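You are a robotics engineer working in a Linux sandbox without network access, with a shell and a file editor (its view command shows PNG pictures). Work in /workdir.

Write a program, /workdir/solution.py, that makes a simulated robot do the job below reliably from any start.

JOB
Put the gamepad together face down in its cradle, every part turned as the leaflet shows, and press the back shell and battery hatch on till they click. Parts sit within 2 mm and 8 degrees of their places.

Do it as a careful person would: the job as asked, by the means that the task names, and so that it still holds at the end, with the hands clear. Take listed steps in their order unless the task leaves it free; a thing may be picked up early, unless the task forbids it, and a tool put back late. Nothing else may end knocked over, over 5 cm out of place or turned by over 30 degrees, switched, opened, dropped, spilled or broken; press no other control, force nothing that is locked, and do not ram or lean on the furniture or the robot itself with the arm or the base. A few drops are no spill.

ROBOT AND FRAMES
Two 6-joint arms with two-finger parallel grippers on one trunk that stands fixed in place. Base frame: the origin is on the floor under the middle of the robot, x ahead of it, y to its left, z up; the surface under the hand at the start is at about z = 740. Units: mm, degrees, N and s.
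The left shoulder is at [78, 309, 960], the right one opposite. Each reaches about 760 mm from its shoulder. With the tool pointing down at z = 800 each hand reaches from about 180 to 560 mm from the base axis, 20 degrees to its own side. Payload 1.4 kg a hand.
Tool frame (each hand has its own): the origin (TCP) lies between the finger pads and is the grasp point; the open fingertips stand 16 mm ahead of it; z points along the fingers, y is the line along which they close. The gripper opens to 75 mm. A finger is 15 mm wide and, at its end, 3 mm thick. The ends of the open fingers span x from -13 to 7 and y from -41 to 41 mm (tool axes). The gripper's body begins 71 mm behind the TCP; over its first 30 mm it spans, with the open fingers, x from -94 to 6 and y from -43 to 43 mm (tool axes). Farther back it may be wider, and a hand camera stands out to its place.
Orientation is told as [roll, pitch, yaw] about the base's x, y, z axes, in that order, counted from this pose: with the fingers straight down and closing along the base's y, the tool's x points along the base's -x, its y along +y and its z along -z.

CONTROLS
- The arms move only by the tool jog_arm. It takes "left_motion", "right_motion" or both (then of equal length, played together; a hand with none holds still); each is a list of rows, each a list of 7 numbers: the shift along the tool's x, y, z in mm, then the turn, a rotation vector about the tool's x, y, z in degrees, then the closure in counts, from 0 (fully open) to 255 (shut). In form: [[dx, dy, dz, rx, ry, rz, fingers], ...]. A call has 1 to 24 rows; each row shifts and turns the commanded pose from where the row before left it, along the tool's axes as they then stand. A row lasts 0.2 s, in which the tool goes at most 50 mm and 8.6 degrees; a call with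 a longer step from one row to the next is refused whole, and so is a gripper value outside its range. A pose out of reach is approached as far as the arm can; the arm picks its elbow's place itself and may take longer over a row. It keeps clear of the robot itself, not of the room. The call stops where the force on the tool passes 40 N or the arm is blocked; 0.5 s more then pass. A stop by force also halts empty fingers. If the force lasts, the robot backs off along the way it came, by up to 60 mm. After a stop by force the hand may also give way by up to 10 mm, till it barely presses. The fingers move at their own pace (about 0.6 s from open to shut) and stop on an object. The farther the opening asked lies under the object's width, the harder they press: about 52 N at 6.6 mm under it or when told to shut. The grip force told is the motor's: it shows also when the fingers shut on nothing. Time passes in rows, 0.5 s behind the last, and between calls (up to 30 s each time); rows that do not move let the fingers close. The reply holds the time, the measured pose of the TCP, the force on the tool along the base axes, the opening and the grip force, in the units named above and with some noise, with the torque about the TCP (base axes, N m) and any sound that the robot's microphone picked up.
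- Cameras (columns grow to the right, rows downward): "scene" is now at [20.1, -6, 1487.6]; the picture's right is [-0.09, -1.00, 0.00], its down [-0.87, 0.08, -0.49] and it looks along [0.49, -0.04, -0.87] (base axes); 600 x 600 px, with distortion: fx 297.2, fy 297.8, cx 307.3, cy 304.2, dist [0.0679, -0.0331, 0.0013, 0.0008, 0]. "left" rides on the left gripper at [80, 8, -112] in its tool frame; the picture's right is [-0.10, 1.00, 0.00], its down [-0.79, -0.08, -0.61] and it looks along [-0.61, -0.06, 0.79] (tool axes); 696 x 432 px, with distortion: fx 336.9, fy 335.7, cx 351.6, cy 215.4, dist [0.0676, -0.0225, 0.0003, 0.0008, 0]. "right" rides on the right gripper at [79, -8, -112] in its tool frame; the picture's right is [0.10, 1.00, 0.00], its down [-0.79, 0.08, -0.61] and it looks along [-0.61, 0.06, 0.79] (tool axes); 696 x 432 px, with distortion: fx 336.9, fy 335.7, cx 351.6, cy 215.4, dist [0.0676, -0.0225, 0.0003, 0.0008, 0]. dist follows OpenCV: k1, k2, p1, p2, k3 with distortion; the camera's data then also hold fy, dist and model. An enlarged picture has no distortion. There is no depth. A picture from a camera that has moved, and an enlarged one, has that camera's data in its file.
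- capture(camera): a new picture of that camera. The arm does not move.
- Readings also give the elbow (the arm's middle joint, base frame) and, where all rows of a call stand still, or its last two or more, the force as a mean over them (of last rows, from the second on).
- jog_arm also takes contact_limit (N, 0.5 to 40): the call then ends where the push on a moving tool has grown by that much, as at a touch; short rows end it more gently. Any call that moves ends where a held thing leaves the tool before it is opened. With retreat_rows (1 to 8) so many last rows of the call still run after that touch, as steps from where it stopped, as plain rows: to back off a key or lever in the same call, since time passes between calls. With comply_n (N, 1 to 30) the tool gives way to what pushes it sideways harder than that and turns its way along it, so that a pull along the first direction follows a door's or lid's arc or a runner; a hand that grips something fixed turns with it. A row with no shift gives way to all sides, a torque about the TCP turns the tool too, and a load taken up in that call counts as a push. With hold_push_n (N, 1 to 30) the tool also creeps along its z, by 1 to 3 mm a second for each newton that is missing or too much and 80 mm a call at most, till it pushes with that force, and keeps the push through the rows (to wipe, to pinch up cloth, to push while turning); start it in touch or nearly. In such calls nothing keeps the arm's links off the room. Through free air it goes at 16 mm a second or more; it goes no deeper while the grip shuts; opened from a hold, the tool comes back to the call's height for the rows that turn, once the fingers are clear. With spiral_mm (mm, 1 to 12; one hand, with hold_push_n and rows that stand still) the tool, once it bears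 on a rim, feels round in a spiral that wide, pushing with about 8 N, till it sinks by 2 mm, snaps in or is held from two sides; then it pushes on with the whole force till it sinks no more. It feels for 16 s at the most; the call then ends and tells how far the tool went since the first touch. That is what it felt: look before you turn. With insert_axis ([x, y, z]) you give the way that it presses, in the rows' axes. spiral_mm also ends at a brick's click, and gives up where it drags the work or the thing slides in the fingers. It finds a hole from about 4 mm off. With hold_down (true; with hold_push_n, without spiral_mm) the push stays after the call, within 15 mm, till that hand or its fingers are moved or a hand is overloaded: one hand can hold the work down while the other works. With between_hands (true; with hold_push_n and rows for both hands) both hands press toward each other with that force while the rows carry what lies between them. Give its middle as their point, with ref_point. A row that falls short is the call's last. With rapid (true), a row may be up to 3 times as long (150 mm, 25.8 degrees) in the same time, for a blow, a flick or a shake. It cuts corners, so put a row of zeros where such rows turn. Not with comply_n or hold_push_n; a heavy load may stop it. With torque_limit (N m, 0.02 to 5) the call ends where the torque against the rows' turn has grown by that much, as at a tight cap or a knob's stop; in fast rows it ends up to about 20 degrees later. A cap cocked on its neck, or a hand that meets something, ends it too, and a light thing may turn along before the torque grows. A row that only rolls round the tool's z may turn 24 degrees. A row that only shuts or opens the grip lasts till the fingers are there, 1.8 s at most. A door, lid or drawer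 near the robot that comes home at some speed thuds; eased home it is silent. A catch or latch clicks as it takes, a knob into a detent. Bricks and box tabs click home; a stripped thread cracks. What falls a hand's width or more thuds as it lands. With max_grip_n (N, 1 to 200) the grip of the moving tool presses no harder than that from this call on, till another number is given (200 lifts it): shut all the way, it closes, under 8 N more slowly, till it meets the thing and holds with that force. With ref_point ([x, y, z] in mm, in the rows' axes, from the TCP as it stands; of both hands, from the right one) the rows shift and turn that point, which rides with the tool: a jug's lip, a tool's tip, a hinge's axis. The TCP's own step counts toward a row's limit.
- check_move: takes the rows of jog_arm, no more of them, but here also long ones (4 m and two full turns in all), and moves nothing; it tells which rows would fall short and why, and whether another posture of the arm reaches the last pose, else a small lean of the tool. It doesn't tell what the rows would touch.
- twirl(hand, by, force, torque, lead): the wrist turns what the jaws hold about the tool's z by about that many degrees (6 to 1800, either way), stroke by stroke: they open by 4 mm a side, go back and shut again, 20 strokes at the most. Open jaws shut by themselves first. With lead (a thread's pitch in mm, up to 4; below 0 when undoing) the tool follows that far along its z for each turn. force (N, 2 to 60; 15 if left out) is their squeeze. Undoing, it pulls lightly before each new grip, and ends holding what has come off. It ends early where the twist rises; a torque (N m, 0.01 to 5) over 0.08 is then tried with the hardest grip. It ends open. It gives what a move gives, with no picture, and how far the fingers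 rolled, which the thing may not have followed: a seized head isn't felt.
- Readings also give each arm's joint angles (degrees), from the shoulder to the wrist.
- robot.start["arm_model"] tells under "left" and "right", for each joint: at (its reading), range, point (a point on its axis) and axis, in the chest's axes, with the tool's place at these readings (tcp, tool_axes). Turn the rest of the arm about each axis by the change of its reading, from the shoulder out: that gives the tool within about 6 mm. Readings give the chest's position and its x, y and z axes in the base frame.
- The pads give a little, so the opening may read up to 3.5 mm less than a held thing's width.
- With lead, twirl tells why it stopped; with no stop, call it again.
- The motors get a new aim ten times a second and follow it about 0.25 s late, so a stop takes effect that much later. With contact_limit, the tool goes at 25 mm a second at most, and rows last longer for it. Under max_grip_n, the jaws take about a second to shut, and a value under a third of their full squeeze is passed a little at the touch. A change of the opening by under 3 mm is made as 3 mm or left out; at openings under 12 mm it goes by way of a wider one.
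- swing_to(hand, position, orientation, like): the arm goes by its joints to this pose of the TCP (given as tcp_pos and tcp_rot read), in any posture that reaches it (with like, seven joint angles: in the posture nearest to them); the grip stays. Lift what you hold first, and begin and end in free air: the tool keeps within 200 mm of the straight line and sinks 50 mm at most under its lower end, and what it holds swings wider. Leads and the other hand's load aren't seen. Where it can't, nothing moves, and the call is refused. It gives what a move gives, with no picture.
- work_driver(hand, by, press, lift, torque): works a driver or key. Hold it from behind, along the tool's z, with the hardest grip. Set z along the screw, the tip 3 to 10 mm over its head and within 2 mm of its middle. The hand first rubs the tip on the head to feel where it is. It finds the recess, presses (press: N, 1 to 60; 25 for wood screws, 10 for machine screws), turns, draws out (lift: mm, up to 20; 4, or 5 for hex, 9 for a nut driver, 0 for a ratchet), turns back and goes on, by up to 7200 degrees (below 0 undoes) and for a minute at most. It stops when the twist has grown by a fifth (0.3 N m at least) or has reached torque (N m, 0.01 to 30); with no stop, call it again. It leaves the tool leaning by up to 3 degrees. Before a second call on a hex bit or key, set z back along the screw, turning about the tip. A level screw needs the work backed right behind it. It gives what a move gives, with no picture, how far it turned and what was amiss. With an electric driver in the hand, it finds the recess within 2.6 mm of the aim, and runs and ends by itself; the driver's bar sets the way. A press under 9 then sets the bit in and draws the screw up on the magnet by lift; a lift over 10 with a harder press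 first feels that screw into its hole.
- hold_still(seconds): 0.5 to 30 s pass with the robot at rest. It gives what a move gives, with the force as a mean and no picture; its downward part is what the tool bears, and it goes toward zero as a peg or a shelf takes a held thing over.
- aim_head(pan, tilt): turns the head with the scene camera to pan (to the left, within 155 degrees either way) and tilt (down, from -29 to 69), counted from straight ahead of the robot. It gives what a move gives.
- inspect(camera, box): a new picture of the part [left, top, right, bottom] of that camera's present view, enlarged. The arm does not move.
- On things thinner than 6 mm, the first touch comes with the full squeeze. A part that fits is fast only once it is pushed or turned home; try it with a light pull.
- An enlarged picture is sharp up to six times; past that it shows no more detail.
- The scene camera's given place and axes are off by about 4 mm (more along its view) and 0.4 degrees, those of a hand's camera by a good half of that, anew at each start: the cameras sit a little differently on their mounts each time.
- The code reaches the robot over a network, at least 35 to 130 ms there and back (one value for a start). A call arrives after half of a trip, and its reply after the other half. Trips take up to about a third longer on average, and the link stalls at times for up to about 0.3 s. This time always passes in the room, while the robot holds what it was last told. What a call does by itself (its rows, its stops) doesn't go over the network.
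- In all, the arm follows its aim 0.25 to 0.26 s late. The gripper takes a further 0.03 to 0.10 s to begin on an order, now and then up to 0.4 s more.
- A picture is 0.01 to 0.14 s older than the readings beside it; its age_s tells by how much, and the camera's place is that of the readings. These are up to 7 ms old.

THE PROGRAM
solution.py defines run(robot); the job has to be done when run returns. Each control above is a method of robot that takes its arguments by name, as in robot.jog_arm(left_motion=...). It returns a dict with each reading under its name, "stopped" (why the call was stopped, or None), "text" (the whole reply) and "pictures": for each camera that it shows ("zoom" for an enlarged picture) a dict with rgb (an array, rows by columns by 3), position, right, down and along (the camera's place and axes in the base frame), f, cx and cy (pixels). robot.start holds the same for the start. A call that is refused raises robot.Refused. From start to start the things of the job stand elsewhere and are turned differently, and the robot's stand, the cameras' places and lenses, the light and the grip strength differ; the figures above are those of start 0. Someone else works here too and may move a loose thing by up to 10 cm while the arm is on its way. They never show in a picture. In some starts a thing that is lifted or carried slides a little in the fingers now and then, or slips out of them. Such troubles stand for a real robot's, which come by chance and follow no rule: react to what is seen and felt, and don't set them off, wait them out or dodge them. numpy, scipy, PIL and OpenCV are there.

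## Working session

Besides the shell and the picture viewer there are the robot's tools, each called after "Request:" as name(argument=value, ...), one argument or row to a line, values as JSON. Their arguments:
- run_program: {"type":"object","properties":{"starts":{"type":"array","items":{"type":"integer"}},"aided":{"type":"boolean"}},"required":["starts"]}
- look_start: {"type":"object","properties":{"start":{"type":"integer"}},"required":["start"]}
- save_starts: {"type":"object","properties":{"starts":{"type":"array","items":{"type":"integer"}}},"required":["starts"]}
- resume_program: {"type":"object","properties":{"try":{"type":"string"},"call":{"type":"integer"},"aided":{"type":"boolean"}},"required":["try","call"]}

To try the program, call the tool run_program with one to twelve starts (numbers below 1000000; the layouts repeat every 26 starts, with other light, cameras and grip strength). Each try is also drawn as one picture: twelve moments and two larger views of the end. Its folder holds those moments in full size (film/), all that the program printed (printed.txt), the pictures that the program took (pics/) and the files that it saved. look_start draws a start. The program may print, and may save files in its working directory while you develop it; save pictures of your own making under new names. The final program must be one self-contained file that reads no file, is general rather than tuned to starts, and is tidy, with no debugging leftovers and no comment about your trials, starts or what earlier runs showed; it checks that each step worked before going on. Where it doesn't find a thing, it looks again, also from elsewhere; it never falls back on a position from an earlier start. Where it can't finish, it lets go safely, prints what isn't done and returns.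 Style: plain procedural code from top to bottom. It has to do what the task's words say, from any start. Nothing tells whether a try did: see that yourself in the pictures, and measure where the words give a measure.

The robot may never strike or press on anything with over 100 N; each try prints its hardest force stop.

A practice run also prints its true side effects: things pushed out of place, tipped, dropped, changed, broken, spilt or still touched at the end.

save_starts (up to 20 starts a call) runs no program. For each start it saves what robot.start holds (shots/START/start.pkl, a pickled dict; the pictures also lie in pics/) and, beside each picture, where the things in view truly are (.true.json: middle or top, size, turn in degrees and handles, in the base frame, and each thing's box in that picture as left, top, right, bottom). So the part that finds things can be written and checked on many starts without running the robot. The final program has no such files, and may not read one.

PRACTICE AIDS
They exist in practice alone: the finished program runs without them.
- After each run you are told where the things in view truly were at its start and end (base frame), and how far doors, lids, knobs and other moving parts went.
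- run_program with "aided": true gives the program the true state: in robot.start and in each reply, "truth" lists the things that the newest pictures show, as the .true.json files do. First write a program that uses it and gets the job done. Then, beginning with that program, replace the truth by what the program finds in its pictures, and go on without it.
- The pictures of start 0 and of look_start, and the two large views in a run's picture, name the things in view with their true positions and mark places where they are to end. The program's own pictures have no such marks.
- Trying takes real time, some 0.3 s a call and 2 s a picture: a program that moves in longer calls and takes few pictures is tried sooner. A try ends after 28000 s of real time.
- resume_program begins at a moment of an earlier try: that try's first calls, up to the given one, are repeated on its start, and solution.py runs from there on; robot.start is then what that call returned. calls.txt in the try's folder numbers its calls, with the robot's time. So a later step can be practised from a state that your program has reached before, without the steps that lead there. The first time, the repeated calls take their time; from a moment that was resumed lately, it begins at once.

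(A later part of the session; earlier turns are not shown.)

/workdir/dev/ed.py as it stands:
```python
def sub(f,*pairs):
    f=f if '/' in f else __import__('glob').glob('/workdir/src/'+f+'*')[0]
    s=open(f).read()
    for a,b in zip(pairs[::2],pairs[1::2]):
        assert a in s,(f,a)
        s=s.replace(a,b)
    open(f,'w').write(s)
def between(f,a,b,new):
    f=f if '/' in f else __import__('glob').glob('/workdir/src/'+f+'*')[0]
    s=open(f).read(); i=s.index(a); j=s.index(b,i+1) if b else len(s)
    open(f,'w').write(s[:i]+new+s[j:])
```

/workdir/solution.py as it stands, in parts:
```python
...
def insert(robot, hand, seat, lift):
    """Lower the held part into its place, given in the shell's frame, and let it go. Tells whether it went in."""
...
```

```bash
cd /workdir; cat src/l_handle*.py
```

```text
# ---------------------------------------------------------------- looking at parts with a hand's camera

def surroundings(part=None):
    """The models and poses of everything that may hide a part."""
    bodies = [(FIXTURES, STATION['cradle']), (SHELL, STATION['shell'])]
    bodies += [(other['kind']['model'], STATION['shell'] @ other['pose']) for other in PLACED]
    return bodies + [(other['kind']['model'], other['pose']) for other in LOOSE if other is not part]


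def forget(part):
    LOOSE[:] = [other for other in LOOSE if other is not part]


def give_up_on(part):
    MISTAKEN.append((part['name'], part['pose'][:3, 3]))
    if part['handled']:
        LOST.add(part['name'])
    forget(part)


def lookout(part, turn):
    """A hand, and a pose for it that gives its camera a steep view of a part."""
    point, radius = part['pose'][:3, 3], part['kind']['model']['radius']
    heights, options = widened(obstacle_map(part), 15) + 8, []
    for hand, pitch, farther in itertools.product(SIDE, range(-5, 50, 5), (0, 25, 50)):
        bearing = np.degrees(np.arctan2(point[1] - 300 * SIDE[hand], point[0] - 60))
        for share in (1, 0.5, 0):
            T = viewpoint(point, bearing + turn * share, pitch, 180 + 1.2 * radius + farther, 15 + radius / 14)
            q = joints_for(hand, T)
            if leeway(q) > 8:
                at_work = abs(PARKED[hand] - ARMS[hand]['q']).max() > 5
                cost = pitch + farther / 3 + abs(turn) * (1 - share) - 12 * at_work - SIDE[hand] * point[1] / 15
                options.append((-cost - 3 * max(clearance(hand, T, heights)[0], 0), (hand, T)))
    if not options:
        raise Failure(f'the {part["name"]} is out of reach')
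    return ranked(options)[0][1]


def look_at(robot, part, turn):
    """Bring a hand's camera over a part. Gives that hand."""
    hand, T = lookout(part, turn)
    visit(robot, hand, T, part)
    if ARMS[hand]['opening'] < 70:
        set_fingers(robot, hand, 75)
    return hand


def hand_views(robot):
    """Pictures of the work place from close by, as far as the hands reach."""
    views = []
    for point in work_place():
        try:
            hand = look_at(robot, dict(name='work place', kind=KINDS['back shell'], pose=at(*point)), 0)
            views.append(snap(robot, hand, point, 150))
        except Failure:
            recover(robot)
    return views


def grounded(part, T, view, score):
    """A part's size tells its distance and its tilt only roughly, so set it onto what bears it, on the line
    of sight on which it was last seen. A large part on the shell may rest at any height."""
    kind, point, sight = part['kind'], T[:3, 3], part['pose'][:3, 3] - part['eye']
    if kind['model']['radius'] > 40 and overlap(STATION['cradle area'], kind, T) > 0.7:
        return T
    ups = (kind['lies'][:, 2] @ kind['symmetries'][:, :3, :3]).reshape(-1, 3) @ T[:3, :3].T
    tilt = np.degrees(np.cross(ups[ups[:, 2].argmax()], [0, 0, 1]))
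    highest = widened(obstacle_map(part, False), 1)

    def merit(result):
        aside = norm(np.cross(result[1][:3, 3] - part['eye'], sight)) / norm(sight)
        return result[0] * (1 - 0.01 * abs(result[1][2, 3] - point[2])) * (2 + np.exp(-0.5 * (aside / 4) ** 2))

    if norm(tilt) < 10:
        R = rotation(tilt) @ T[:3, :3]
        flats = [lying_low(kind, R, view, point), lying(kind, R, view, point, highest), lying(kind, R, view, point)]
        fits = [judge(kind, P, view, belief(2, 2, 0.1, 0.2, 0.2, 10), surroundings(part), (8, 4, 2.5))
                for P in {round(P[2, 3]): P for P in flats}.values()]
        _, flat = max(fits, key=merit)
        note('  flat', scores=np.array([f[0] for f in fits]), free=score, tilt=tilt, dz=np.array([f[1][2, 3] - point[2] for f in fits]), chosen=flat[2, 3])
        if max(result[0] for result in fits) > 0.88 * score:
            return flat
    low, high = lying_low(kind, T[:3, :3], view, point), lying(kind, T[:3, :3], view, point, highest)
    return sorted([low, T, high], key=lambda P: P[2, 3])[1]


def examine(robot, hand, part, doubt, first_look=True):
    """Find a loose part, up to `doubt` mm from where it is thought to be. Tells how clearly it was seen.
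    A poor match widens the search to other ways in which it may lie."""
    kind, point = part['kind'], part['pose'][:3, 3]
    view = snap(robot, hand, point, kind['model']['radius'] + doubt + 2)

    def best_with(rotations):
        poses = [part['pose']]
        for R in rotations:
            high, low = lying(kind, R, view, point), lying_low(kind, R, view, point)
            poses += [high] + [low] * int(high[2, 3] - low[2, 3] > 4)
        return recognise(kind, view, poses, doubt, 3, surroundings(part))

    unmoved = recognise(kind, view, [part['pose']], 2.5, 3, surroundings(part))
    score, T = ranked([best_with(kind['lies'] if first_look else []), unmoved])[0]
    note('  unmoved', score=unmoved[0], best=score)
    if score < 0.5 and kind['model']['radius'] < 27:
        other_score, P = best_with(kind['tumbled' if first_look else 'lies'])
        note('  tumbled', score=score, other=other_score)
        score, T = (other_score, P) if other_score > 1.1 * score else (score, T)
    if score > 0.3 and kind['model']['radius'] < 12 and T[2, 2] > 0.9:
        # From above, a button on its head has the outline of an upright one, but more edges within it.
        other_score, P = recognise(kind, view, [T @ frame(spin(0, 180))], 3, 3, surroundings(part))
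        if 1.07 * other_score * coverage(kind['model'], P, view) > score * coverage(kind['model'], T, view):
            note('  inverted', score=score, other=other_score)
            score, T = other_score, P
    if score > 0.3:
        T = grounded(part, T, view, score)
    score *= credit(part['name'], T, part['handled'] or part['name'] in LOST)
    note('examine', part['name'], view=view, items=[(kind['model'], T)], score=score, off=offset(T, part['pose']), T=T, up=T[2, :3])
    if score > 0.3:
        part.update(pose=T, eye=view['pose'][:3, 3])
    return score


def find(robot, name, seat, troubles):
    """A loose part of this kind, seen from close by, or None. One that is unclear, or has twice eluded the
    fingers, is taken only if no better one turns up. After each trouble it is looked at from another side."""
    doubtful = []
    for attempt in range(10):
        parts = [part for part in LOOSE if part['name'] == name]
        if parts:
            part = min(parts, key=lambda p: norm(p['pose'][:3, 3] - seat[:3, 3]) - 1000 * p['handled'])
            for turn in np.roll([0, 45, -45, 90, -90], -troubles)[:2]:
                score = examine(robot, look_at(robot, part, turn), part, 14)
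                if score > (0.3 if part['handled'] else 0.45) and part['misses'] < 2:
                    return part
                if score > 0.3:
                    doubtful.append((score, dict(part, misses=0)))
            give_up_on(part)
        if attempt > 2 and doubtful:
            LOOSE.append(ranked(doubtful)[0][1])
            return LOOSE[-1]
        if attempt % 3 == 0:
            survey(robot, head_views(robot), [other for other in KINDS if missing(other) > 0])
        else:
            survey(robot, (head_views if attempt % 3 == 1 else hand_views)(robot), [name], name in LOST)
    return None


def cross_turn(view, T, others):
    """By how much the direction pad's cross is turned from a pose that fits its disc."""
    prior = belief(0.1, 0.1, 0.1, 0.2, 0.2, 3, axes=T[:3, :3])
    fits = [fit(CROSS, T @ at(yaw=yaw), [view], prior, others, (6, 3), gap=3) for yaw in range(-42, 48, 6)]
    P, support, _ = max(fits, key=lambda f: f[1])
    note('  cross', view=view, items=[(CROSS, P)], supports=np.array([f[1] for f in fits]), turn=rotvec((inv(T) @ P)[:3, :3])[2])
    return at(yaw=rotvec((inv(T) @ P)[:3, :3])[2] if support > 0.3 else 0)


def locate_held(view, hand, others=()):
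    """Measure how the held part sits in the fingers. What the picture cannot tell is taken from how it was
    gripped, unless it has clearly slid. Tells whether the part was seen."""
    part, T = ARMS[hand]['held'], tool_pose(hand)
    if ARMS[hand]['opening'] < part['width'] - 5:
        raise Failure(f'the {part["name"]} slipped out of the fingers')
    kind, last = part['kind'], T @ part['in_hand']
    factor = reduction(kind['model'], pixels_per_mm(view, last[:3, 3]))
    small, pinch, reaches = reduced(view, factor), at(*carry(T, PINCH)), (2 * factor + 1, factor + 2, 2.5)
    firm, loose = (belief(*spreads, axes=T[:3, :3], pivot=pinch[:3, 3] - last[:3, 3])
                   for spreads in ((1.3, 0.5, 1.3, 0.8, 2, 0.8), (1.5, 0.6, 2, 1.5, 6, 1.5)))
    starts = [last, slide(kind['model'], last, small, 1.5, others)[0]]
    score, P = ranked(judge(kind, P, view, firm, others, reaches, T @ part['gripped']) for P in starts)[0]
    turned = [pinch @ frame(rotation(angle * T[:3, 1])) @ inv(pinch) @ last for angle in (0, -10, 10, -22, 22)]
    results = ranked(judge(kind, slide(kind['model'], Q, small, 8, others)[0], small, loose, others) for Q in turned)
    free_score, Q = ranked(judge(kind, Q, view, loose, others, reaches) for _, Q in results[:2])[0]
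    note('held', view=view, items=[(kind['model'], P), (kind['model'], Q)], score=score, off=offset(inv(T) @ P, part['gripped']), free=free_score, slid=offset(inv(T) @ Q, part['gripped']))
    if free_score > 1.4 * score + 0.05 and score < 0.7 * part['clarity']:
        score, P, part['gripped'] = free_score, Q, inv(T) @ Q
        note('SLID')
    if score > 0.2:
        turn = cross_turn(view, P, others) if part['name'] == 'direction pad' else at()
        part.update(in_hand=inv(T) @ P @ turn, gripped=part['gripped'] @ turn, clarity=score)
    return score > 0.2


def level_shell():
    """The front shell where it was last seen. It has some play in its cradle, but stays flat."""
    return shifted(STATION['cradle'], offset(STATION['shell'], STATION['cradle']) * [1, 1, 0, 0, 0, 1])


def locate_base(view, doubt, others):
    """Refine the pose of the front shell, on the back shell once that is on."""
    model, local, hiding = SHELL, at(), [(part['kind']['model'], STATION['shell'] @ part['pose']) for part in PLACED]
    for k, part in enumerate(PLACED):
        if part['name'] == 'back shell':
            model, local, hiding = part['kind']['model'], part['pose'], hiding[k + 1:]
    expected, prior, others = level_shell() @ local, belief(1.5, 1.5, 1.2, 0.5, 0.5, 0.3), hiding + others
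    scale = pixels_per_mm(view, expected[:3, 3])
    starts = [expected, slide(model, expected, view, 2 + 2 * doubt, others, max(1, round(scale / 3)))[0]]
    fits = [fit(model, T, [view], prior, others, (max(0.8 * scale, 4), 4, 2.5), expected) for T in starts]
    T, support, _ = max(fits, key=lambda f: f[1])
    note('base', view=view, items=[(model, T)], support=support, off=offset(T, expected), total=offset(T @ inv(local), STATION['cradle']))
    if support > 0.25:
        STATION['shell'] = T @ inv(local)


# ---------------------------------------------------------------- picking and placing

def held_pose(hand):
    return tool_pose(hand) @ ARMS[hand]['held']['in_hand']


def widest_gap(grasp, width, heights):
    """How far to open the fingers for a grasp: as wide as leaves them well clear of everything."""
    for spare, margin in ((12, 2), (9, 2), (6, 0)):
        if lift_needed(widened(heights, margin), grasp, TIP_POINTS, gap_for(width, spare))[0] < 0:
            return gap_for(width, spare)
    return gap_for(width, 4.5)


def pick(robot, part, seat):
    """Grip a part and lift it. Gives the hand, and the effort planned for seating the part as it is held, if
    that can be done."""
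    kind = part['kind']
    for look in range(5):
        hand, grasp, width, planned = plan(part, seat, 0.8 + 0.8 * look ** 2)
        change = offset(raised(grasp, HOVER), tool_pose(hand))
        if look and norm(change[:3]) < 10 and norm(change[3:]) < 17:
            break
        TRIED.append((hand, grasp))
        visit(robot, hand, raised(grasp, HOVER), part)
        TRIED.pop()
        set_fingers(robot, hand, 75)
        if examine(robot, hand, part, 5, False) < 0.2:
            raise Failure(f'the {part["name"]} is not where it was')
    else:
        raise Failure(f'no grasp of the {part["name"]} was settled on')
    arm, weights = ARMS[hand], np.array([0.4, 0.4, 0.4, 0.05, 0.05, 0.05])
    TRIED.append((hand, grasp))
    set_fingers(robot, hand, widest_gap(grasp, width, obstacle_map(part)))
    glide(robot, hand, [raised(grasp, 20), raised(grasp, 14)], 6, learn=True)
    line_up(robot, hand, raised(grasp, 14), PINCH, weights / 2, 2)
    glide(robot, hand, [on_arc(hand, grasp, 2.5)], 4, learn=True)
    for _ in range(3):
        angle = line_up(robot, hand, grasp, PINCH, weights, 2)
        if angle < 0.15:
            break
        dip(robot, hand, angle)
    note('before closing', view=snap(robot, hand, part['pose'][:3, 3], kind['model']['radius'] + 5), items=[(kind['model'], part['pose'])], off=offset(tool_pose(hand), grasp), gap=arm['opening'])
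    if (tool_pose(hand) - grasp)[2, 3] > 2.5:
        raise Failure(f'the fingers met something on their way to the {part["name"]}')
    nominal, actual = inv(grasp) @ part['pose'], inv(tool_pose(hand)) @ part['pose']
    gripped = shifted(nominal, offset(actual, nominal) * [1, 0, 1, 0, 1, 0])
    set_fingers(robot, hand, 0, max_grip_n=kind['force'])
    note('closed', arm['opening'], width, force=arm['reply'][hand + '_grip_force'])
    part.update(in_hand=gripped, gripped=gripped, width=width, clarity=1)
    if abs(arm['opening'] - width) > 2.6:
        part['misses'] += arm['opening'] < 3
        let_go(robot, hand, part)
        raise Failure(f'the fingers did not close on the {part["name"]}')
    forget(part)
    arm['held'], part['handled'] = part, True
    rise(robot, hand, HOVER)
    return hand, planned if check_held(robot, hand) else None


def check_held(robot, hand):
    radius = ARMS[hand]['held']['kind']['model']['radius']
    return locate_held(snap(robot, hand, held_pose(hand)[:3, 3], radius + 8), hand)


def let_go(robot, hand, part):
    """Open the fingers just enough, and take them straight up. If they cannot open then, they are wedged in
    something that has come up with them: set that back, and leave it with a narrower gap."""
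    arm, low = ARMS[hand], tool_pose(hand)
    if arm['held']:
        part['pose'], arm['held'] = held_pose(hand), None
        LOOSE.append(part)
    gap = gap_for(max(part['width'], arm['opening']), 3.5)
    for narrower in (0, 3.1):
        if narrower:
            note('WEDGED')
            glide(robot, hand, [low], 4)
        set_fingers(robot, hand, gap - narrower, rows=3)
        rise(robot, hand, HOVER)
        set_fingers(robot, hand, 75)
        if arm['opening'] > 65:
            return


def sink(robot, hand, level_of, lift):
    """Lower the held part straight down till it is `lift` over a pose, or will go no further."""
    for _ in range(3):
        way = held_pose(hand)[2, 3] - level_of[2, 3] - lift
        note('  sink', way)
        if way < 0.7:
            return
        glide(robot, hand, [raised(tool_pose(hand), -min(way, 12))], 2.5)


def put_down(robot, hand, seat):
    """Lay the held part on the mat so that it can be gripped better."""
    part = ARMS[hand]['held']
    poses, rests, _ = stopovers(part, seat)
    leans = frame(rotation(np.outer(TILTS, part['in_hand'][1, :3])))
    poses = poses[:, None, None] @ part['kind']['symmetries'][:, None] @ leans
    costs, lifts = held_effort(hand, poses, 12)
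    costs += rests.clip(0, 100)[:, None, None] + TILT_COSTS + 0.2 * lifts
    k = np.unravel_index(costs.argmin(), costs.shape)
    if np.isinf(costs[k]):
        raise Failure(f'there is no place to put the {part["name"]} down')
    pose, lift = poses[k], max(lifts[k], MAT + 0.3 - carry(poses[k], part['kind']['skin'])[:, 2].min())
    note('put down', cost=costs[k], pose=pose, lift=lift, tilt=TILTS[k[2]])
    visit(robot, hand, raised(pose, lift + 12) @ inv(part['in_hand']))
    check_held(robot, hand)
    sink(robot, hand, pose, lift)
    let_go(robot, hand, part)


def observe(robot, hand, seat, doubt):
    """Measure the held part and the shell in one picture. Tells whether the part was seen. The back shell
    hides too much of the front shell, which then counts as being where it was last seen."""
    model, T = ARMS[hand]['held']['kind']['model'], held_pose(hand)
    view = snap(robot, hand, [T[:3, 3], (STATION['shell'] @ seat)[:3, 3]], max(model['radius'] + 6, 22))
    if ARMS[hand]['held']['name'] != 'back shell':
        locate_base(view, doubt, [(model, T)])
    seen = locate_held(view, hand, surroundings()[1:])
    note('observed', offset(held_pose(hand), STATION['shell'] @ seat))
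    return seen


def has_slid(part, in_hand, shift, turn):
    change = offset(part['in_hand'], in_hand)
    return norm(change[:3]) > shift or norm(change[3:]) > turn


def approach(robot, hand, seat, planned):
    """Bring the held part over its place, turned the way that suits the hand best. Gives that place and how
    far over it the part has to be let go, or None if the part sits in the fingers much worse than planned."""
    part = ARMS[hand]['held']
    kind, seats = part['kind'], seat @ part['kind']['symmetries']
    for _ in range(3):
        STATION['shell'], in_hand = level_shell(), part['in_hand']
        tools = STATION['shell'] @ seats @ inv(in_hand)
        costs, lifts = held_effort(hand, STATION['shell'] @ seats, kind['drop'] + 2)
        costs += poor_view(tools)
        k = costs.argmin()
        note('insert', part['name'], cost=costs[k], lift=lifts[k], q=joints_for(hand, tools[k]), slant=slant(tools[k]))
        TRIED.extend((hand, T) for T in (tools if np.isinf(costs[k]) else [tools[k]]))
        if costs[k] > planned + 6:
            break
        visit(robot, hand, raised(tools[k], kind['entry'] + 12))
        if not observe(robot, hand, seats[k], 2):
            break
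        if not has_slid(part, in_hand, 2, 6):
            return seats[k], lifts[k]
        TRIED.pop()
    return None


def insert(robot, hand, seat, lift):
    """Lower the held part into its place, given in the shell's frame, and let it go. Tells whether it went in."""
    part = ARMS[hand]['held']
    kind, entry, in_hand = part['kind'], part['kind']['entry'], part['in_hand']
    ahead, lever = tool_pose(hand)[:2, :3] @ SIGHT, np.radians(kind['lever'])
    weights = np.array([1, 1, 1, 0.1 + lever / 3, 0.1 + lever / 3, 0.02 + lever])
    tip = inv(seat)[:3, :3] @ [0, 0, kind['skin'][:, 2].min()]
    axes = np.array([ahead, ahead[::-1] * [-1, 1]]) / norm(ahead)
    asides = [(0, 0), (0, 0), (1.2, 0), (-1.2, 0), (0, 1), (0, -1)] @ axes

    def goal(height):
        return at(*aside, height) @ STATION['shell'] @ seat @ inv(part['in_hand'])

    for attempt, aside in enumerate(asides):
        glide(robot, hand, [goal(entry + 8), on_arc(hand, goal(entry), 4.5)], 4, learn=True)
        for _ in range(2):
            observe(robot, hand, seat, 0.7)
            if has_slid(part, in_hand, 3.5, 12):
                return False
            angle = line_up(robot, hand, goal(entry), carry(part['in_hand'], tip), weights)
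        dip(robot, hand, angle + 0.2)
        note('dipped', offset(held_pose(hand), STATION['shell'] @ seat))
        sink(robot, hand, STATION['shell'] @ seat, lift)
        observe(robot, hand, seat, 0.7)
        *beside, height = (held_pose(hand) - STATION['shell'] @ seat)[:3, 3]
        if height < max(lift + 1.5, entry - 3, kind['proud'] + 1) and norm(beside) < 1.5 + 0.4 * attempt:
            let_go(robot, hand, part)
            return True
        note('BLOCKED', beside=norm(beside), height=height)
        rise(robot, hand, 10)
        if height > max(entry, lift) + 3.5:
            break
    return False


def check_seat(robot, hand, part, seat):
    """Whether a part that was let go lies in its place."""
    kind = part['kind']
    view = snap(robot, hand, (STATION['shell'] @ seat)[:3, 3], max(kind['model']['radius'] + 8, 22))
    locate_base(view, 1, [(kind['model'], STATION['shell'] @ seat)])
    place = min(STATION['shell'] @ seat @ kind['symmetries'], key=lambda P: norm(offset(P, part['pose'])[3:]))
    others, prior = surroundings(part), belief(1, 1, 0.1, 0.5, 0.5, 3)
    score, T = recognise(kind, view, [place, raised(place, 4)], 6, 1, others)
    levelled = frame(place[:3, :3], on_level(view, project(view, T[:3, 3]), place[2, 3])[0])
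    fits = [judge(kind, P, view, prior, others, reaches, place)
            for P in (place, levelled) for reaches in ((10, 5, 2.5), (4, 2.5))]
    home_score, P = ranked(fits)[0]
    note('SEAT', part['name'], view=view, items=[(kind['model'], P)], score=home_score, off=offset(P, place), free=score, free_off=offset(T, place))
    part['pose'] = T
    return home_score > max(0.72 * score, 0.2) and norm(offset(P, place)[:3]) < 1.3


def is_seated(robot, hand, part, seat):
    """Check a part from where the hand is. A doubt is settled from two other sides, which have to agree."""
    def from_side(turn):
        return check_seat(robot, look_at(robot, dict(part, pose=STATION['shell'] @ seat), turn), part, seat)

    return check_seat(robot, hand, part, seat) or all(from_side(turn) for turn in (-40, 40))


def press(robot, point):
    """Press straight down on a point with shut fingertips till something snaps in. Tells whether it did."""
    leaning = np.array([tool(point, yaw, pitch) for yaw in range(-180, 180, 15) for pitch in range(-30, 35, 5)])
    tools, maps = leaning @ at(-1.5, 0, -16), clearance_maps(obstacle_map())
    efforts = {hand: effort(hand, tools, 0, 3, 0, maps) for hand in SIDE}
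    hand = min(SIDE, key=lambda hand: efforts[hand][0].min())
    arm, k = ARMS[hand], efforts[hand][0].argmin()
    if np.isinf(efforts[hand][0][k]):
        return False
    T = raised(tools[k], efforts[hand][1][k])
    note('press', hand, cost=efforts[hand][0][k], lift=efforts[hand][1][k], q=joints_for(hand, T), lean=np.degrees(np.arcsin(T[2, :2])))
    visit(robot, hand, raised(T, 25))
    set_fingers(robot, hand, 0, max_grip_n=15)
    glide(robot, hand, [raised(T, 10)], 5)
    line_up(robot, hand, raised(T, 10), PINCH, np.array([0.4, 0.4, 0.4, 0.05, 0.05, 0.05]), 2)
    glide(robot, hand, [raised(T, -1)], 3)
    checkpoint('touch')
    for force in (20, 25, 30):
        if not snapped():
            down = -read_pose(arm['reply'], hand)[2, :3]
            command(robot, hand, [inverse(hand, arm['aim'])] * 20, hold_push_n=force, insert_axis=down.tolist())
            note('pushed', force, tool=tool_pose(hand))
            arm['astray'] = True
    rise(robot, hand, HOVER if steer(robot, hand, way_up(hand, HOVER)[-1]) else 110)
    note('risen', tool=tool_pose(hand))
    set_fingers(robot, hand, 75)
    return snapped()


def snapped():
    """Whether the last that was heard of a catch in this step was its snapping in."""
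    return next(('snap' in sound for sound in SOUNDS[::-1] if 'snap' in sound or 'pop' in sound), False)


def recover(robot):
    """After a mishap: raise the hands, and note where a part that has slipped out should lie."""
    for hand, arm in ARMS.items():
        part = arm['held']
        if arm['astray']:
            steer(robot, hand, arm['motors'])
        if part:
            set_fingers(robot, hand, 0, rows=4)
        if part and arm['opening'] < part['width'] - 5:
            part['pose'], arm['held'] = held_pose(hand), None
            part['pose'][2, 3] += lift_needed(obstacle_map(), part['pose'], part['kind']['skin'])[0]
            LOOSE.append(part)
        if tool_pose(hand)[2, 3] < PLATE + 70:
            with contextlib.suppress(Failure):
                rise(robot, hand, HOVER)
        if not arm['held']:
            set_fingers(robot, hand, 75)


def holding():
    return [hand for hand in SIDE if ARMS[hand]['held']]


def seat_part(robot, part, seat):
    """Pick a part up and put it into its place. Tells whether it is there."""
    hand, planned = pick(robot, part, STATION['shell'] @ seat)
    place = planned and approach(robot, hand, seat, planned)
    if not place or not insert(robot, hand, *place):
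        return False
    if part['kind']['crown']:
        checkpoint('lying' + part['name'][:4])
        return press(robot, carry(STATION['shell'] @ seat, part['kind']['crown']))
    return is_seated(robot, hand, part, seat)


def fit_part(robot, name, seat):
    """Find a part and put it into its place; where that goes wrong, begin again."""
    del TRIED[:], SOUNDS[:]
    troubles = 0
    for _ in range(14):
        STATION['shell'] = level_shell()
        try:
            for hand in holding():
                put_down(robot, hand, STATION['shell'] @ seat)
            part = find(robot, name, STATION['shell'] @ seat, troubles)
            if not part:
                break
            done = seat_part(robot, part, seat)
            note('SEATED' if done else 'NOT DONE')
        except Failure as trouble:  # note
            note('TROUBLE', trouble)
            troubles += 1
            recover(robot)
            done = KINDS[name]['crown'] and snapped() and not holding()
        if done:
            forget(part)
            PLACED.append(dict(part, pose=seat))
            return
    raise Failure(f'the {name} could not be fitted')


def review(robot, placed):
    """Look at a placed part again, since fitting its neighbours may have unseated it. If so, it is loose again."""
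    part = dict(placed, pose=STATION['shell'] @ placed['pose'])
    PLACED[:] = [other for other in PLACED if other is not placed]
    LOOSE.append(part)
    try:
        seated = is_seated(robot, look_at(robot, part, 0), part, placed['pose'])
    except Failure:
        recover(robot)
        seated = True
    note('REVIEWED' if seated else 'UNSEATED', part['name'])
    if seated:
        forget(part)
        PLACED.append(placed)


def pending(steps):
    return [(name, seat) for name, seat in steps if not any(np.allclose(part['pose'], seat) for part in PLACED)]


def fit_layer(robot, layer):
    """Fit a layer's parts in turn, then check them all and fit again those that are out of place."""
    for _ in range(3):
        for name, seat in pending(layer):
            checkpoint(str(len(PLACED)))
            note('STEP', name)
            fit_part(robot, name, seat)
        checkpoint('review' + str(len(PLACED)))
        for placed in PLACED[-len(layer):-1]:
            review(robot, placed)
        if not pending(layer):
            return
    raise Failure('the parts do not stay in their places')
```

```bash
cd /workdir; cp -r src src_042b; python3 - <<'E'
import sys; sys.path.insert(0,'dev')
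from ed import *
sub('l_handle', "for force in (20, 25, 30):", "for force in (20, 25, 30, 30):")
E
grep -n "for force in" src/l_handle*.py; python3 dev/final.py; wc solution.py; sed -n 1,400p solution.py
```

```text
434:    for force in (20, 25, 30, 30):
unused globals: set()
2204 lines
  2203  14155 108708 solution.py
"""Assemble the gamepad in its cradle, in the leaflet's order.

Parts are found by fitting shape models to the edges in camera pictures. Each arm is first
calibrated on the front shell. Every part is then picked up, measured in the fingers against the
shell, lowered into its place and checked there. Units are mm and degrees; poses are 4x4 matrices.
"""
import contextlib
import functools
import itertools

import cv2
import numpy as np
from scipy.optimize import least_squares
from scipy.spatial import ConvexHull, cKDTree
from scipy.spatial.transform import Rotation


# ---------------------------------------------------------------- geometry

def spin(axis, angle):
    """Rotation (or an array of them) about axis 0, 1 or 2."""
    c, s = np.cos(np.radians(angle)), np.sin(np.radians(angle))
    i, j = (axis + 1) % 3, (axis + 2) % 3
    R = np.zeros(np.shape(angle) + (3, 3))
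    R[..., axis, axis], R[..., i, i], R[..., j, j], R[..., i, j], R[..., j, i] = 1, c, c, -s, s
    return R


def frame(R, p=(0, 0, 0)):
    T = np.zeros(np.shape(R)[:-2] + (4, 4))
    T[..., :3, :3], T[..., :3, 3], T[..., 3, 3] = R, p, 1
    return T


def at(x=0, y=0, z=0, yaw=0):
    return frame(spin(2, yaw), (x, y, z))


def inv(T):
    return np.linalg.inv(T)


def carry(T, points):
    return np.asarray(points, float) @ T[:3, :3].T + T[:3, 3]


def norm(v):
    return np.linalg.norm(v, axis=-1)


def rotation(vector):
    return Rotation.from_rotvec(vector, degrees=True).as_matrix()


def rotvec(R):
    return Rotation.from_matrix(R).as_rotvec(degrees=True)


def shifted(T, change):
    """T moved by change[:3] and turned about its own origin by change[3:], both in world axes."""
    return frame(rotation(change[3:]) @ T[:3, :3], T[:3, 3] + change[:3])


def offset(T, origin):
    """The change that `shifted` needs to make T from origin."""
    return np.r_[T[:3, 3] - origin[:3, 3], rotvec(T[:3, :3] @ origin[:3, :3].T)]


def raised(T, height):
    return at(z=height) @ T


# ---------------------------------------------------------------- arms

SIDE = {'left': 1, 'right': -1}
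DOWN = np.diag([-1., 1, -1])
LOWEST = np.array([-148, -88, 16, -88, 2, -118.])
HIGHEST = np.array([148, 118, 175, 88, 178, 118.])
UPPER_ARM, FOREARM, WRIST_DROP, WRIST_TO_TCP = 264, (245, 0, 60), (0, 0, -74), (-44, 0, -166.3)
ARMS, SOUNDS = {}, []


class Failure(Exception):
    """A step that did not work."""


def chain(hand, q):
    """Tool pose at joint angles q, with a point on each joint's axis and that axis."""
    base = spin(2, q[0])
    first = np.array([60, 300. * SIDE[hand], 960])
    shoulder = first + base @ [20, 0, 0]
    elbow = shoulder + base @ spin(1, q[1]) @ [0, 0, UPPER_ARM]
    fourth = elbow + base @ spin(1, q[1] + q[2] - 90) @ FOREARM
    link = base @ spin(1, q[1] + q[2] + q[3] - 180)
    wrist = fourth + link @ WRIST_DROP
    R = link @ spin(0, 90 - q[4]) @ spin(2, -q[5])
    points = np.array([first, shoulder, elbow, fourth, wrist, wrist])
    axes = np.array([[0, 0, 1], base[:, 1], base[:, 1], base[:, 1], -link[:, 0], -R[:, 2]])
    return frame(R @ DOWN, wrist + R @ WRIST_TO_TCP), points, axes


def forward(hand, q):
    return chain(hand, q)[0]


def inverse(hand, T):
    """Joint angles for a tool pose (or an array of them); NaN where the arm is too short."""
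    R = T[..., :3, :3] @ DOWN
    wrist = T[..., :3, 3] - R @ WRIST_TO_TCP - [60, 300 * SIDE[hand], 960]
    pan = np.degrees(np.arctan2(wrist[..., 1], wrist[..., 0]))
    R = spin(2, -pan) @ R
    lean = np.degrees(np.arctan2(R[..., 0, 2], R[..., 2, 2]))
    R = spin(1, -lean) @ R
    roll = np.degrees(np.arctan2(-R[..., 1, 2], R[..., 2, 2]))
    twist = np.degrees(np.arctan2(R[..., 0, 1], R[..., 0, 0]))
    drop = spin(1, lean) @ WRIST_DROP
    out, up = norm(wrist[..., :2]) - 20 - drop[..., 0], wrist[..., 2] - drop[..., 2]
    fore = norm(FOREARM)
    cosine = (out ** 2 + up ** 2 - UPPER_ARM ** 2 - fore ** 2) / (2 * UPPER_ARM * fore)
    bend = np.arccos(np.where(abs(cosine) < 1, cosine, np.nan))
    shoulder = np.degrees(np.arctan2(out, up) - np.arctan2(fore * np.sin(bend), UPPER_ARM + fore * np.cos(bend)))
    elbow = np.degrees(bend + np.arctan2(FOREARM[2], FOREARM[0]))
    return np.stack([pan, shoulder, elbow, lean + 180 - shoulder - elbow, 90 - roll, twist], -1)


def leeway(q, least_bend=28):
    """Degrees left to the nearest joint limit; negative out of reach. A nearly straight arm is unsteady."""
    return np.nan_to_num(np.minimum(np.minimum(q - LOWEST, HIGHEST - q).min(-1), q[..., 2] - least_bend), nan=-99)


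def jacobian(hand, q, point):
    """Shift of a point that rides on the tool, and turn of the tool, per degree of each joint."""
    _, points, axes = chain(hand, q)
    return np.vstack([np.radians(np.cross(axes, point - points)).T, axes.T])


def load(hand, q):
    """Rough torque of the arm's own weight on each joint, N m."""
    T, points, axes = chain(hand, q)
    centres = np.vstack([points[0], (points[1:4] + points[2:5]) / 2, points[4], carry(T, [-40, 0, -100])])
    masses = np.triu(np.tile([0, 1.47, 0.98, 0.47, 0.4, 0.7], (6, 1)))
    moment = masses @ centres - masses.sum(1)[:, None] * points
    return (axes * np.cross(moment, [0, 0, -9.81e-3])).sum(1)


def tool(point, yaw, pitch):
    """Tool pose with the fingers down, turned by yaw and leaning forward by pitch."""
    return frame(spin(2, yaw) @ spin(1, -pitch) @ DOWN, point)


def told_pose(position, angles):
    return frame(Rotation.from_euler('xyz', angles, degrees=True).as_matrix() @ DOWN, position)


def read_pose(reply, hand):
    return told_pose(reply[hand + '_tcp_pos'], reply[hand + '_tcp_rot'])


def told_camera(picture):
    u, _, vt = np.linalg.svd(np.c_[picture['right'], picture['down'], picture['along']])
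    return frame(u @ vt, picture['position'])


# The motors' readings differ from the true pose. The correction holds each joint's offset and its give
# under load, and a shift and turn of the arm's base and of the tool.
OFFSET, GIVE, BASE, TIP = (slice(k, k + 6) for k in (0, 6, 12, 18))
USUAL_CORRECTION = np.r_[0, 0, 0, 0, 0, 0, 0, 0.038, 0.058, 0.455, 0.95, 0.77,
                         0, 0, -1.7, 0, -1.07, 0, -1.2, 0, -0.5, 0, -0.1, 0]
CORRECTION_SPREAD = np.r_[0.8, 0.6, 0.5, 2.8, 2.8, 2.8, 0.001, 0.007, 0.02, 0.08, 0.1, 0.1,
                          11, 6, 1.5, 0.25, 0.35, 0.01, 0.5, 0.9, 0.4, 0.15, 0.15, 0.01]
BACKLASH = np.array([0.2, 0, 0, 0, 0.08, 0.08])
SHOULDER = np.eye(6)[1]


def start_arms(robot):
    for hand in SIDE:
        T = read_pose(robot.start, hand)
        ARMS[hand] = dict(aim=T, q=inverse(hand, T), motors=inverse(hand, T), trim=np.tile(-0.4 * SHOULDER, (2, 1)),
                          astray=False, closure=0, opening=robot.start[hand + '_grip_width'], held=None,
                          reply=robot.start, correction=USUAL_CORRECTION,
                          mount=inv(T) @ told_camera(robot.start['pictures'][hand]))


def track(hand, T):
    """Take over a reading of the motors. The joints trail them by their backlash."""
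    arm, motors = ARMS[hand], inverse(hand, T)
    if not np.isnan(motors).any():
        arm.update(motors=motors, q=np.clip(arm['q'], motors - BACKLASH, motors + BACKLASH))


def end_transforms(hand, correction):
    """The correction's transforms at the arm's base and at the tool."""
    foot = at(60, 300 * SIDE[hand], 960)
    return shifted(foot, correction[BASE]) @ inv(foot), shifted(at(), correction[TIP])


def corrected(hand, q, correction):
    """The tool's true pose at these readings of the joints."""
    base, tip = end_transforms(hand, correction)
    return base @ forward(hand, q + correction[OFFSET] + correction[GIVE] * load(hand, q)) @ tip


def tool_pose(hand):
    return corrected(hand, ARMS[hand]['q'], ARMS[hand]['correction'])


def joints_for(hand, T):
    """Joint angles that bring the tool truly to T (or to an array of poses), but for the load."""
    correction = ARMS[hand]['correction']
    base, tip = end_transforms(hand, correction)
    return inverse(hand, inv(base) @ T @ inv(tip)) - correction[OFFSET]


def exact_joints(hand, T):
    """Joint angles that bring the tool truly to T, with the give under load."""
    q = joints_for(hand, T)
    if leeway(q, 0) < 0:
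        raise Failure('a pose is out of reach')
    give = ARMS[hand]['correction'][GIVE]
    return q - give * load(hand, q - give * load(hand, q))


def take_reply(hand, reply):
    """Note where a move has ended. Tells whether it ran as told; if not, the commanded poses of both
    hands are in doubt."""
    track(hand, read_pose(reply, hand))
    ARMS[hand].update(reply=reply, opening=reply[hand + '_grip_width'])
    SOUNDS.extend(text for text in reply['text'].splitlines() if text.startswith('heard'))
    if reply['stopped'] or 'out of reach' in reply['text']:
        for side, arm in ARMS.items():
            arm.update(aim=read_pose(reply, side), astray=True)
        return False
    return True


def command(robot, hand, aims, **options):
    """Send joint commands as rows, rounded as the robot rounds them. Tells whether all of them ran."""
    arm = ARMS[hand]
    for first in range(0, len(aims), 24):
        rows = []
        for q in aims[first:first + 24]:
            step = inv(arm['aim']) @ forward(hand, np.clip(q, LOWEST, HIGHEST))
            shift, turn = step[:3, 3].round(1), rotvec(step[:3, :3]).round(2)
            arm['aim'] = arm['aim'] @ frame(rotation(turn), shift)
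            rows.append([*shift.tolist(), *turn.tolist(), arm['closure']])
        try:
            reply = robot.jog_arm(**{hand + '_motion': rows}, **options)
        except robot.Refused:
            arm.update(aim=read_pose(arm['reply'], hand), astray=True)
            return False
        if not take_reply(hand, reply):
            return False
    return True


def steer(robot, hand, q):
    """Go to joint angles close by with an absolute command, which makes the commanded pose known again.
    Tells whether the robot did so."""
    arm, T = ARMS[hand], forward(hand, q + ARMS[hand]['trim'].mean(0))
    position, angles = T[:3, 3].round(1), Rotation.from_matrix(T[:3, :3] @ DOWN).as_euler('xyz', degrees=True).round(2)
    try:
        reply = robot.swing_to(hand=hand, position=position.tolist(), orientation=angles.tolist(),
                               like=list(arm['reply'][hand + '_joint angles']))
    except robot.Refused:
        return False
    arm.update(aim=told_pose(position, angles), astray=False)
    return take_reply(hand, reply)


def in_rows(hand, aims):
    """Fill in commands so that no step is longer than a row may be."""
    rows = []
    for last, q in zip(aims, aims[1:]):
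        change = offset(forward(hand, q), forward(hand, last))
        count = int(max(norm(change[:3]) / 47, norm(change[3:]) / 8.1)) + 1
        rows += list(np.linspace(last, q, count + 1)[1:])
    return rows


def lead(hand, q, way):
    """How far each joint's command must be ahead of it to move it that way (+1 or -1)."""
    friction = np.array([0.3, 0.42, 0.6, 0.4, 0.62, 0.5]) + [0, 0.09, 0, 0.15, 0, 0] * abs(load(hand, q))
    return way * (friction + BACKLASH) + np.where(way > 0, *ARMS[hand]['trim'])


def follow(robot, hand, path, learn=False):
    """Go through a list of joint angles and end gently. A joint that moves is led by its friction; one
    that does not is commanded to the middle of its friction, so that it stays put."""
    arm = ARMS[hand]
    if arm['astray']:
        steer(robot, hand, arm['motors'])
    reached = turned = arm['q']
    aims, aim, way = [inverse(hand, arm['aim'])], arm['motors'] + arm['trim'].mean(0), np.zeros(6)
    for q in path:
        step = q - reached
        moved = (abs(step) > 0.05) | (way * step > 0)
        turned = np.where(moved & (way * step < 0), reached, turned)
        way, reached = np.where(moved, np.sign(step), way), np.where(moved, q, reached)
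        ahead = np.maximum(way * (q + lead(hand, q, way)), way * aims[-1] + 0.7 * abs(step))
        aim = np.where(moved, way * ahead, aim)
        aims.append(aim)
    aims[-1:] = [aims[-2] + (aim - aims[-2]) * share for share in (0.5, 0.85, 1, 1)]
    arm['q'] = turned
    if not command(robot, hand, in_rows(hand, aims)):
        raise Failure('the arm was stopped')
    if learn:
        miss = np.clip(path[-1] - arm['q'], -0.5, 0.5) * (way * (arm['q'] - turned) > 0.6)
        arm['trim'] += 0.15 * miss * [way > 0, way < 0]


def straight(hand, goals, pace):
    """Joint angles that take the tool in straight lines through poses, `pace` mm a row."""
    path, T = [], tool_pose(hand)
    for goal in goals:
        change = offset(goal, T)
        count = int(max(norm(change[:3]) / pace, norm(change[3:]) / 5)) + 1
        path += [exact_joints(hand, shifted(T, change * k / count)) for k in range(1, count + 1)]
        T = goal
    return path


def glide(robot, hand, goals, pace, learn=False):
    follow(robot, hand, straight(hand, goals, pace), learn)


def fine_step(hand, goal, local, weights):
    """The joint steps that take a point on the tool to its place at a goal close by. They use the
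    shoulder and as few other joints as will do, since each joint that starts to slip adds scatter."""
    arm, T = ARMS[hand], tool_pose(hand)
    point, correction = carry(T, local), arm['correction']
    base, _ = end_transforms(hand, correction)
    J = jacobian(hand, arm['q'] + correction[OFFSET], carry(inv(base), point)) * weights[:, None]
    wish = np.r_[carry(goal, local) - point, offset(goal, T)[3:]] * weights
    scatter = 0.03 + (J ** 2).sum(0) * np.array([0.15, 0, 0.11, 0.08, 0.08, 0.1]) ** 2
    options = []
    for used in itertools.product((0, 1), (1,), *[(0, 1)] * 4):
        K = J * used
        steps = np.linalg.solve(K.T @ K + 0.01 * np.eye(6), K.T @ wish)
        options.append((((wish - K @ steps) ** 2).sum() + scatter @ used + 0.01 * steps @ steps, steps))
    return min(options, key=lambda option: option[0])[1]


def line_up(robot, hand, goal, local, weights, tries=5):
    """Nudge the arm till its shoulder alone can finish a small move. Gives the shoulder's step for that."""
    steps = fine_step(hand, goal, local, weights)
    while tries and abs(steps * (1 - SHOULDER)).max() > 0.05:
        follow(robot, hand, [ARMS[hand]['q'] + steps * (1 - SHOULDER)])
        steps, tries = fine_step(hand, goal, local, weights), tries - 1
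    return steps[1]


def dip(robot, hand, angle):
    """Move by the shoulder alone, which keeps the tool on an exact arc."""
    follow(robot, hand, list(ARMS[hand]['q'] + np.linspace(0, angle * SHOULDER, int(abs(angle) / 0.25) + 2)[1:]))


def arc_step(hand, T, height):
    """The shoulder's step that lifts the tool by a height from a pose."""
    return -np.degrees(height / norm(T[:2, 3] - [80, 300 * SIDE[hand]])) * SHOULDER


def on_arc(hand, T, height):
    """The pose that is so much higher than T on the shoulder's arc."""
    return corrected(hand, exact_joints(hand, T) + arc_step(hand, T, height), ARMS[hand]['correction'])


def way_up(hand, height):
    """Joint angles that lift the tool straight up as far as the arm reaches, and from there by the shoulder."""
    T = tool_pose(hand)
    reach = max(h for h in np.linspace(0, height, 7) if h == 0 or leeway(joints_for(hand, raised(T, h)), 25) > 0)
    path = straight(hand, [raised(T, min(reach, height / 6)), raised(T, reach)], 12) if reach else [ARMS[hand]['q']]
    return path + [path[-1] + arc_step(hand, T, h) for h in np.arange(6, height - reach + 5, 6)]


def rise(robot, hand, height):
    follow(robot, hand, way_up(hand, height))


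def set_fingers(robot, hand, opening, rows=1, **options):
    ARMS[hand]['closure'] = int(np.clip(round(255 * (1 - opening / 75)), 0, 255))
    command(robot, hand, [inverse(hand, ARMS[hand]['aim'])] * rows, **options)


# ---------------------------------------------------------------- shape models

def level(outline, z):
    """A flat outline's points at a height."""
    return np.c_[outline, np.full(len(outline), float(z))]


def circle(x, y, radius, count=32):
    angles = np.arange(count) * 2 * np.pi / count
    return np.c_[x + radius * np.cos(angles), y + radius * np.sin(angles)]


def rectangle(x, y, length, width, radius=0):
    arc = np.linspace(0, np.pi / 2, 5 if radius else 1)
    corners = [np.c_[x + i * (length / 2 - radius) + radius * np.cos(arc + k * np.pi / 2),
                     y + j * (width / 2 - radius) + radius * np.sin(arc + k * np.pi / 2)]
               for k, (i, j) in enumerate(((1, 1), (-1, 1), (-1, -1), (1, -1)))]
```

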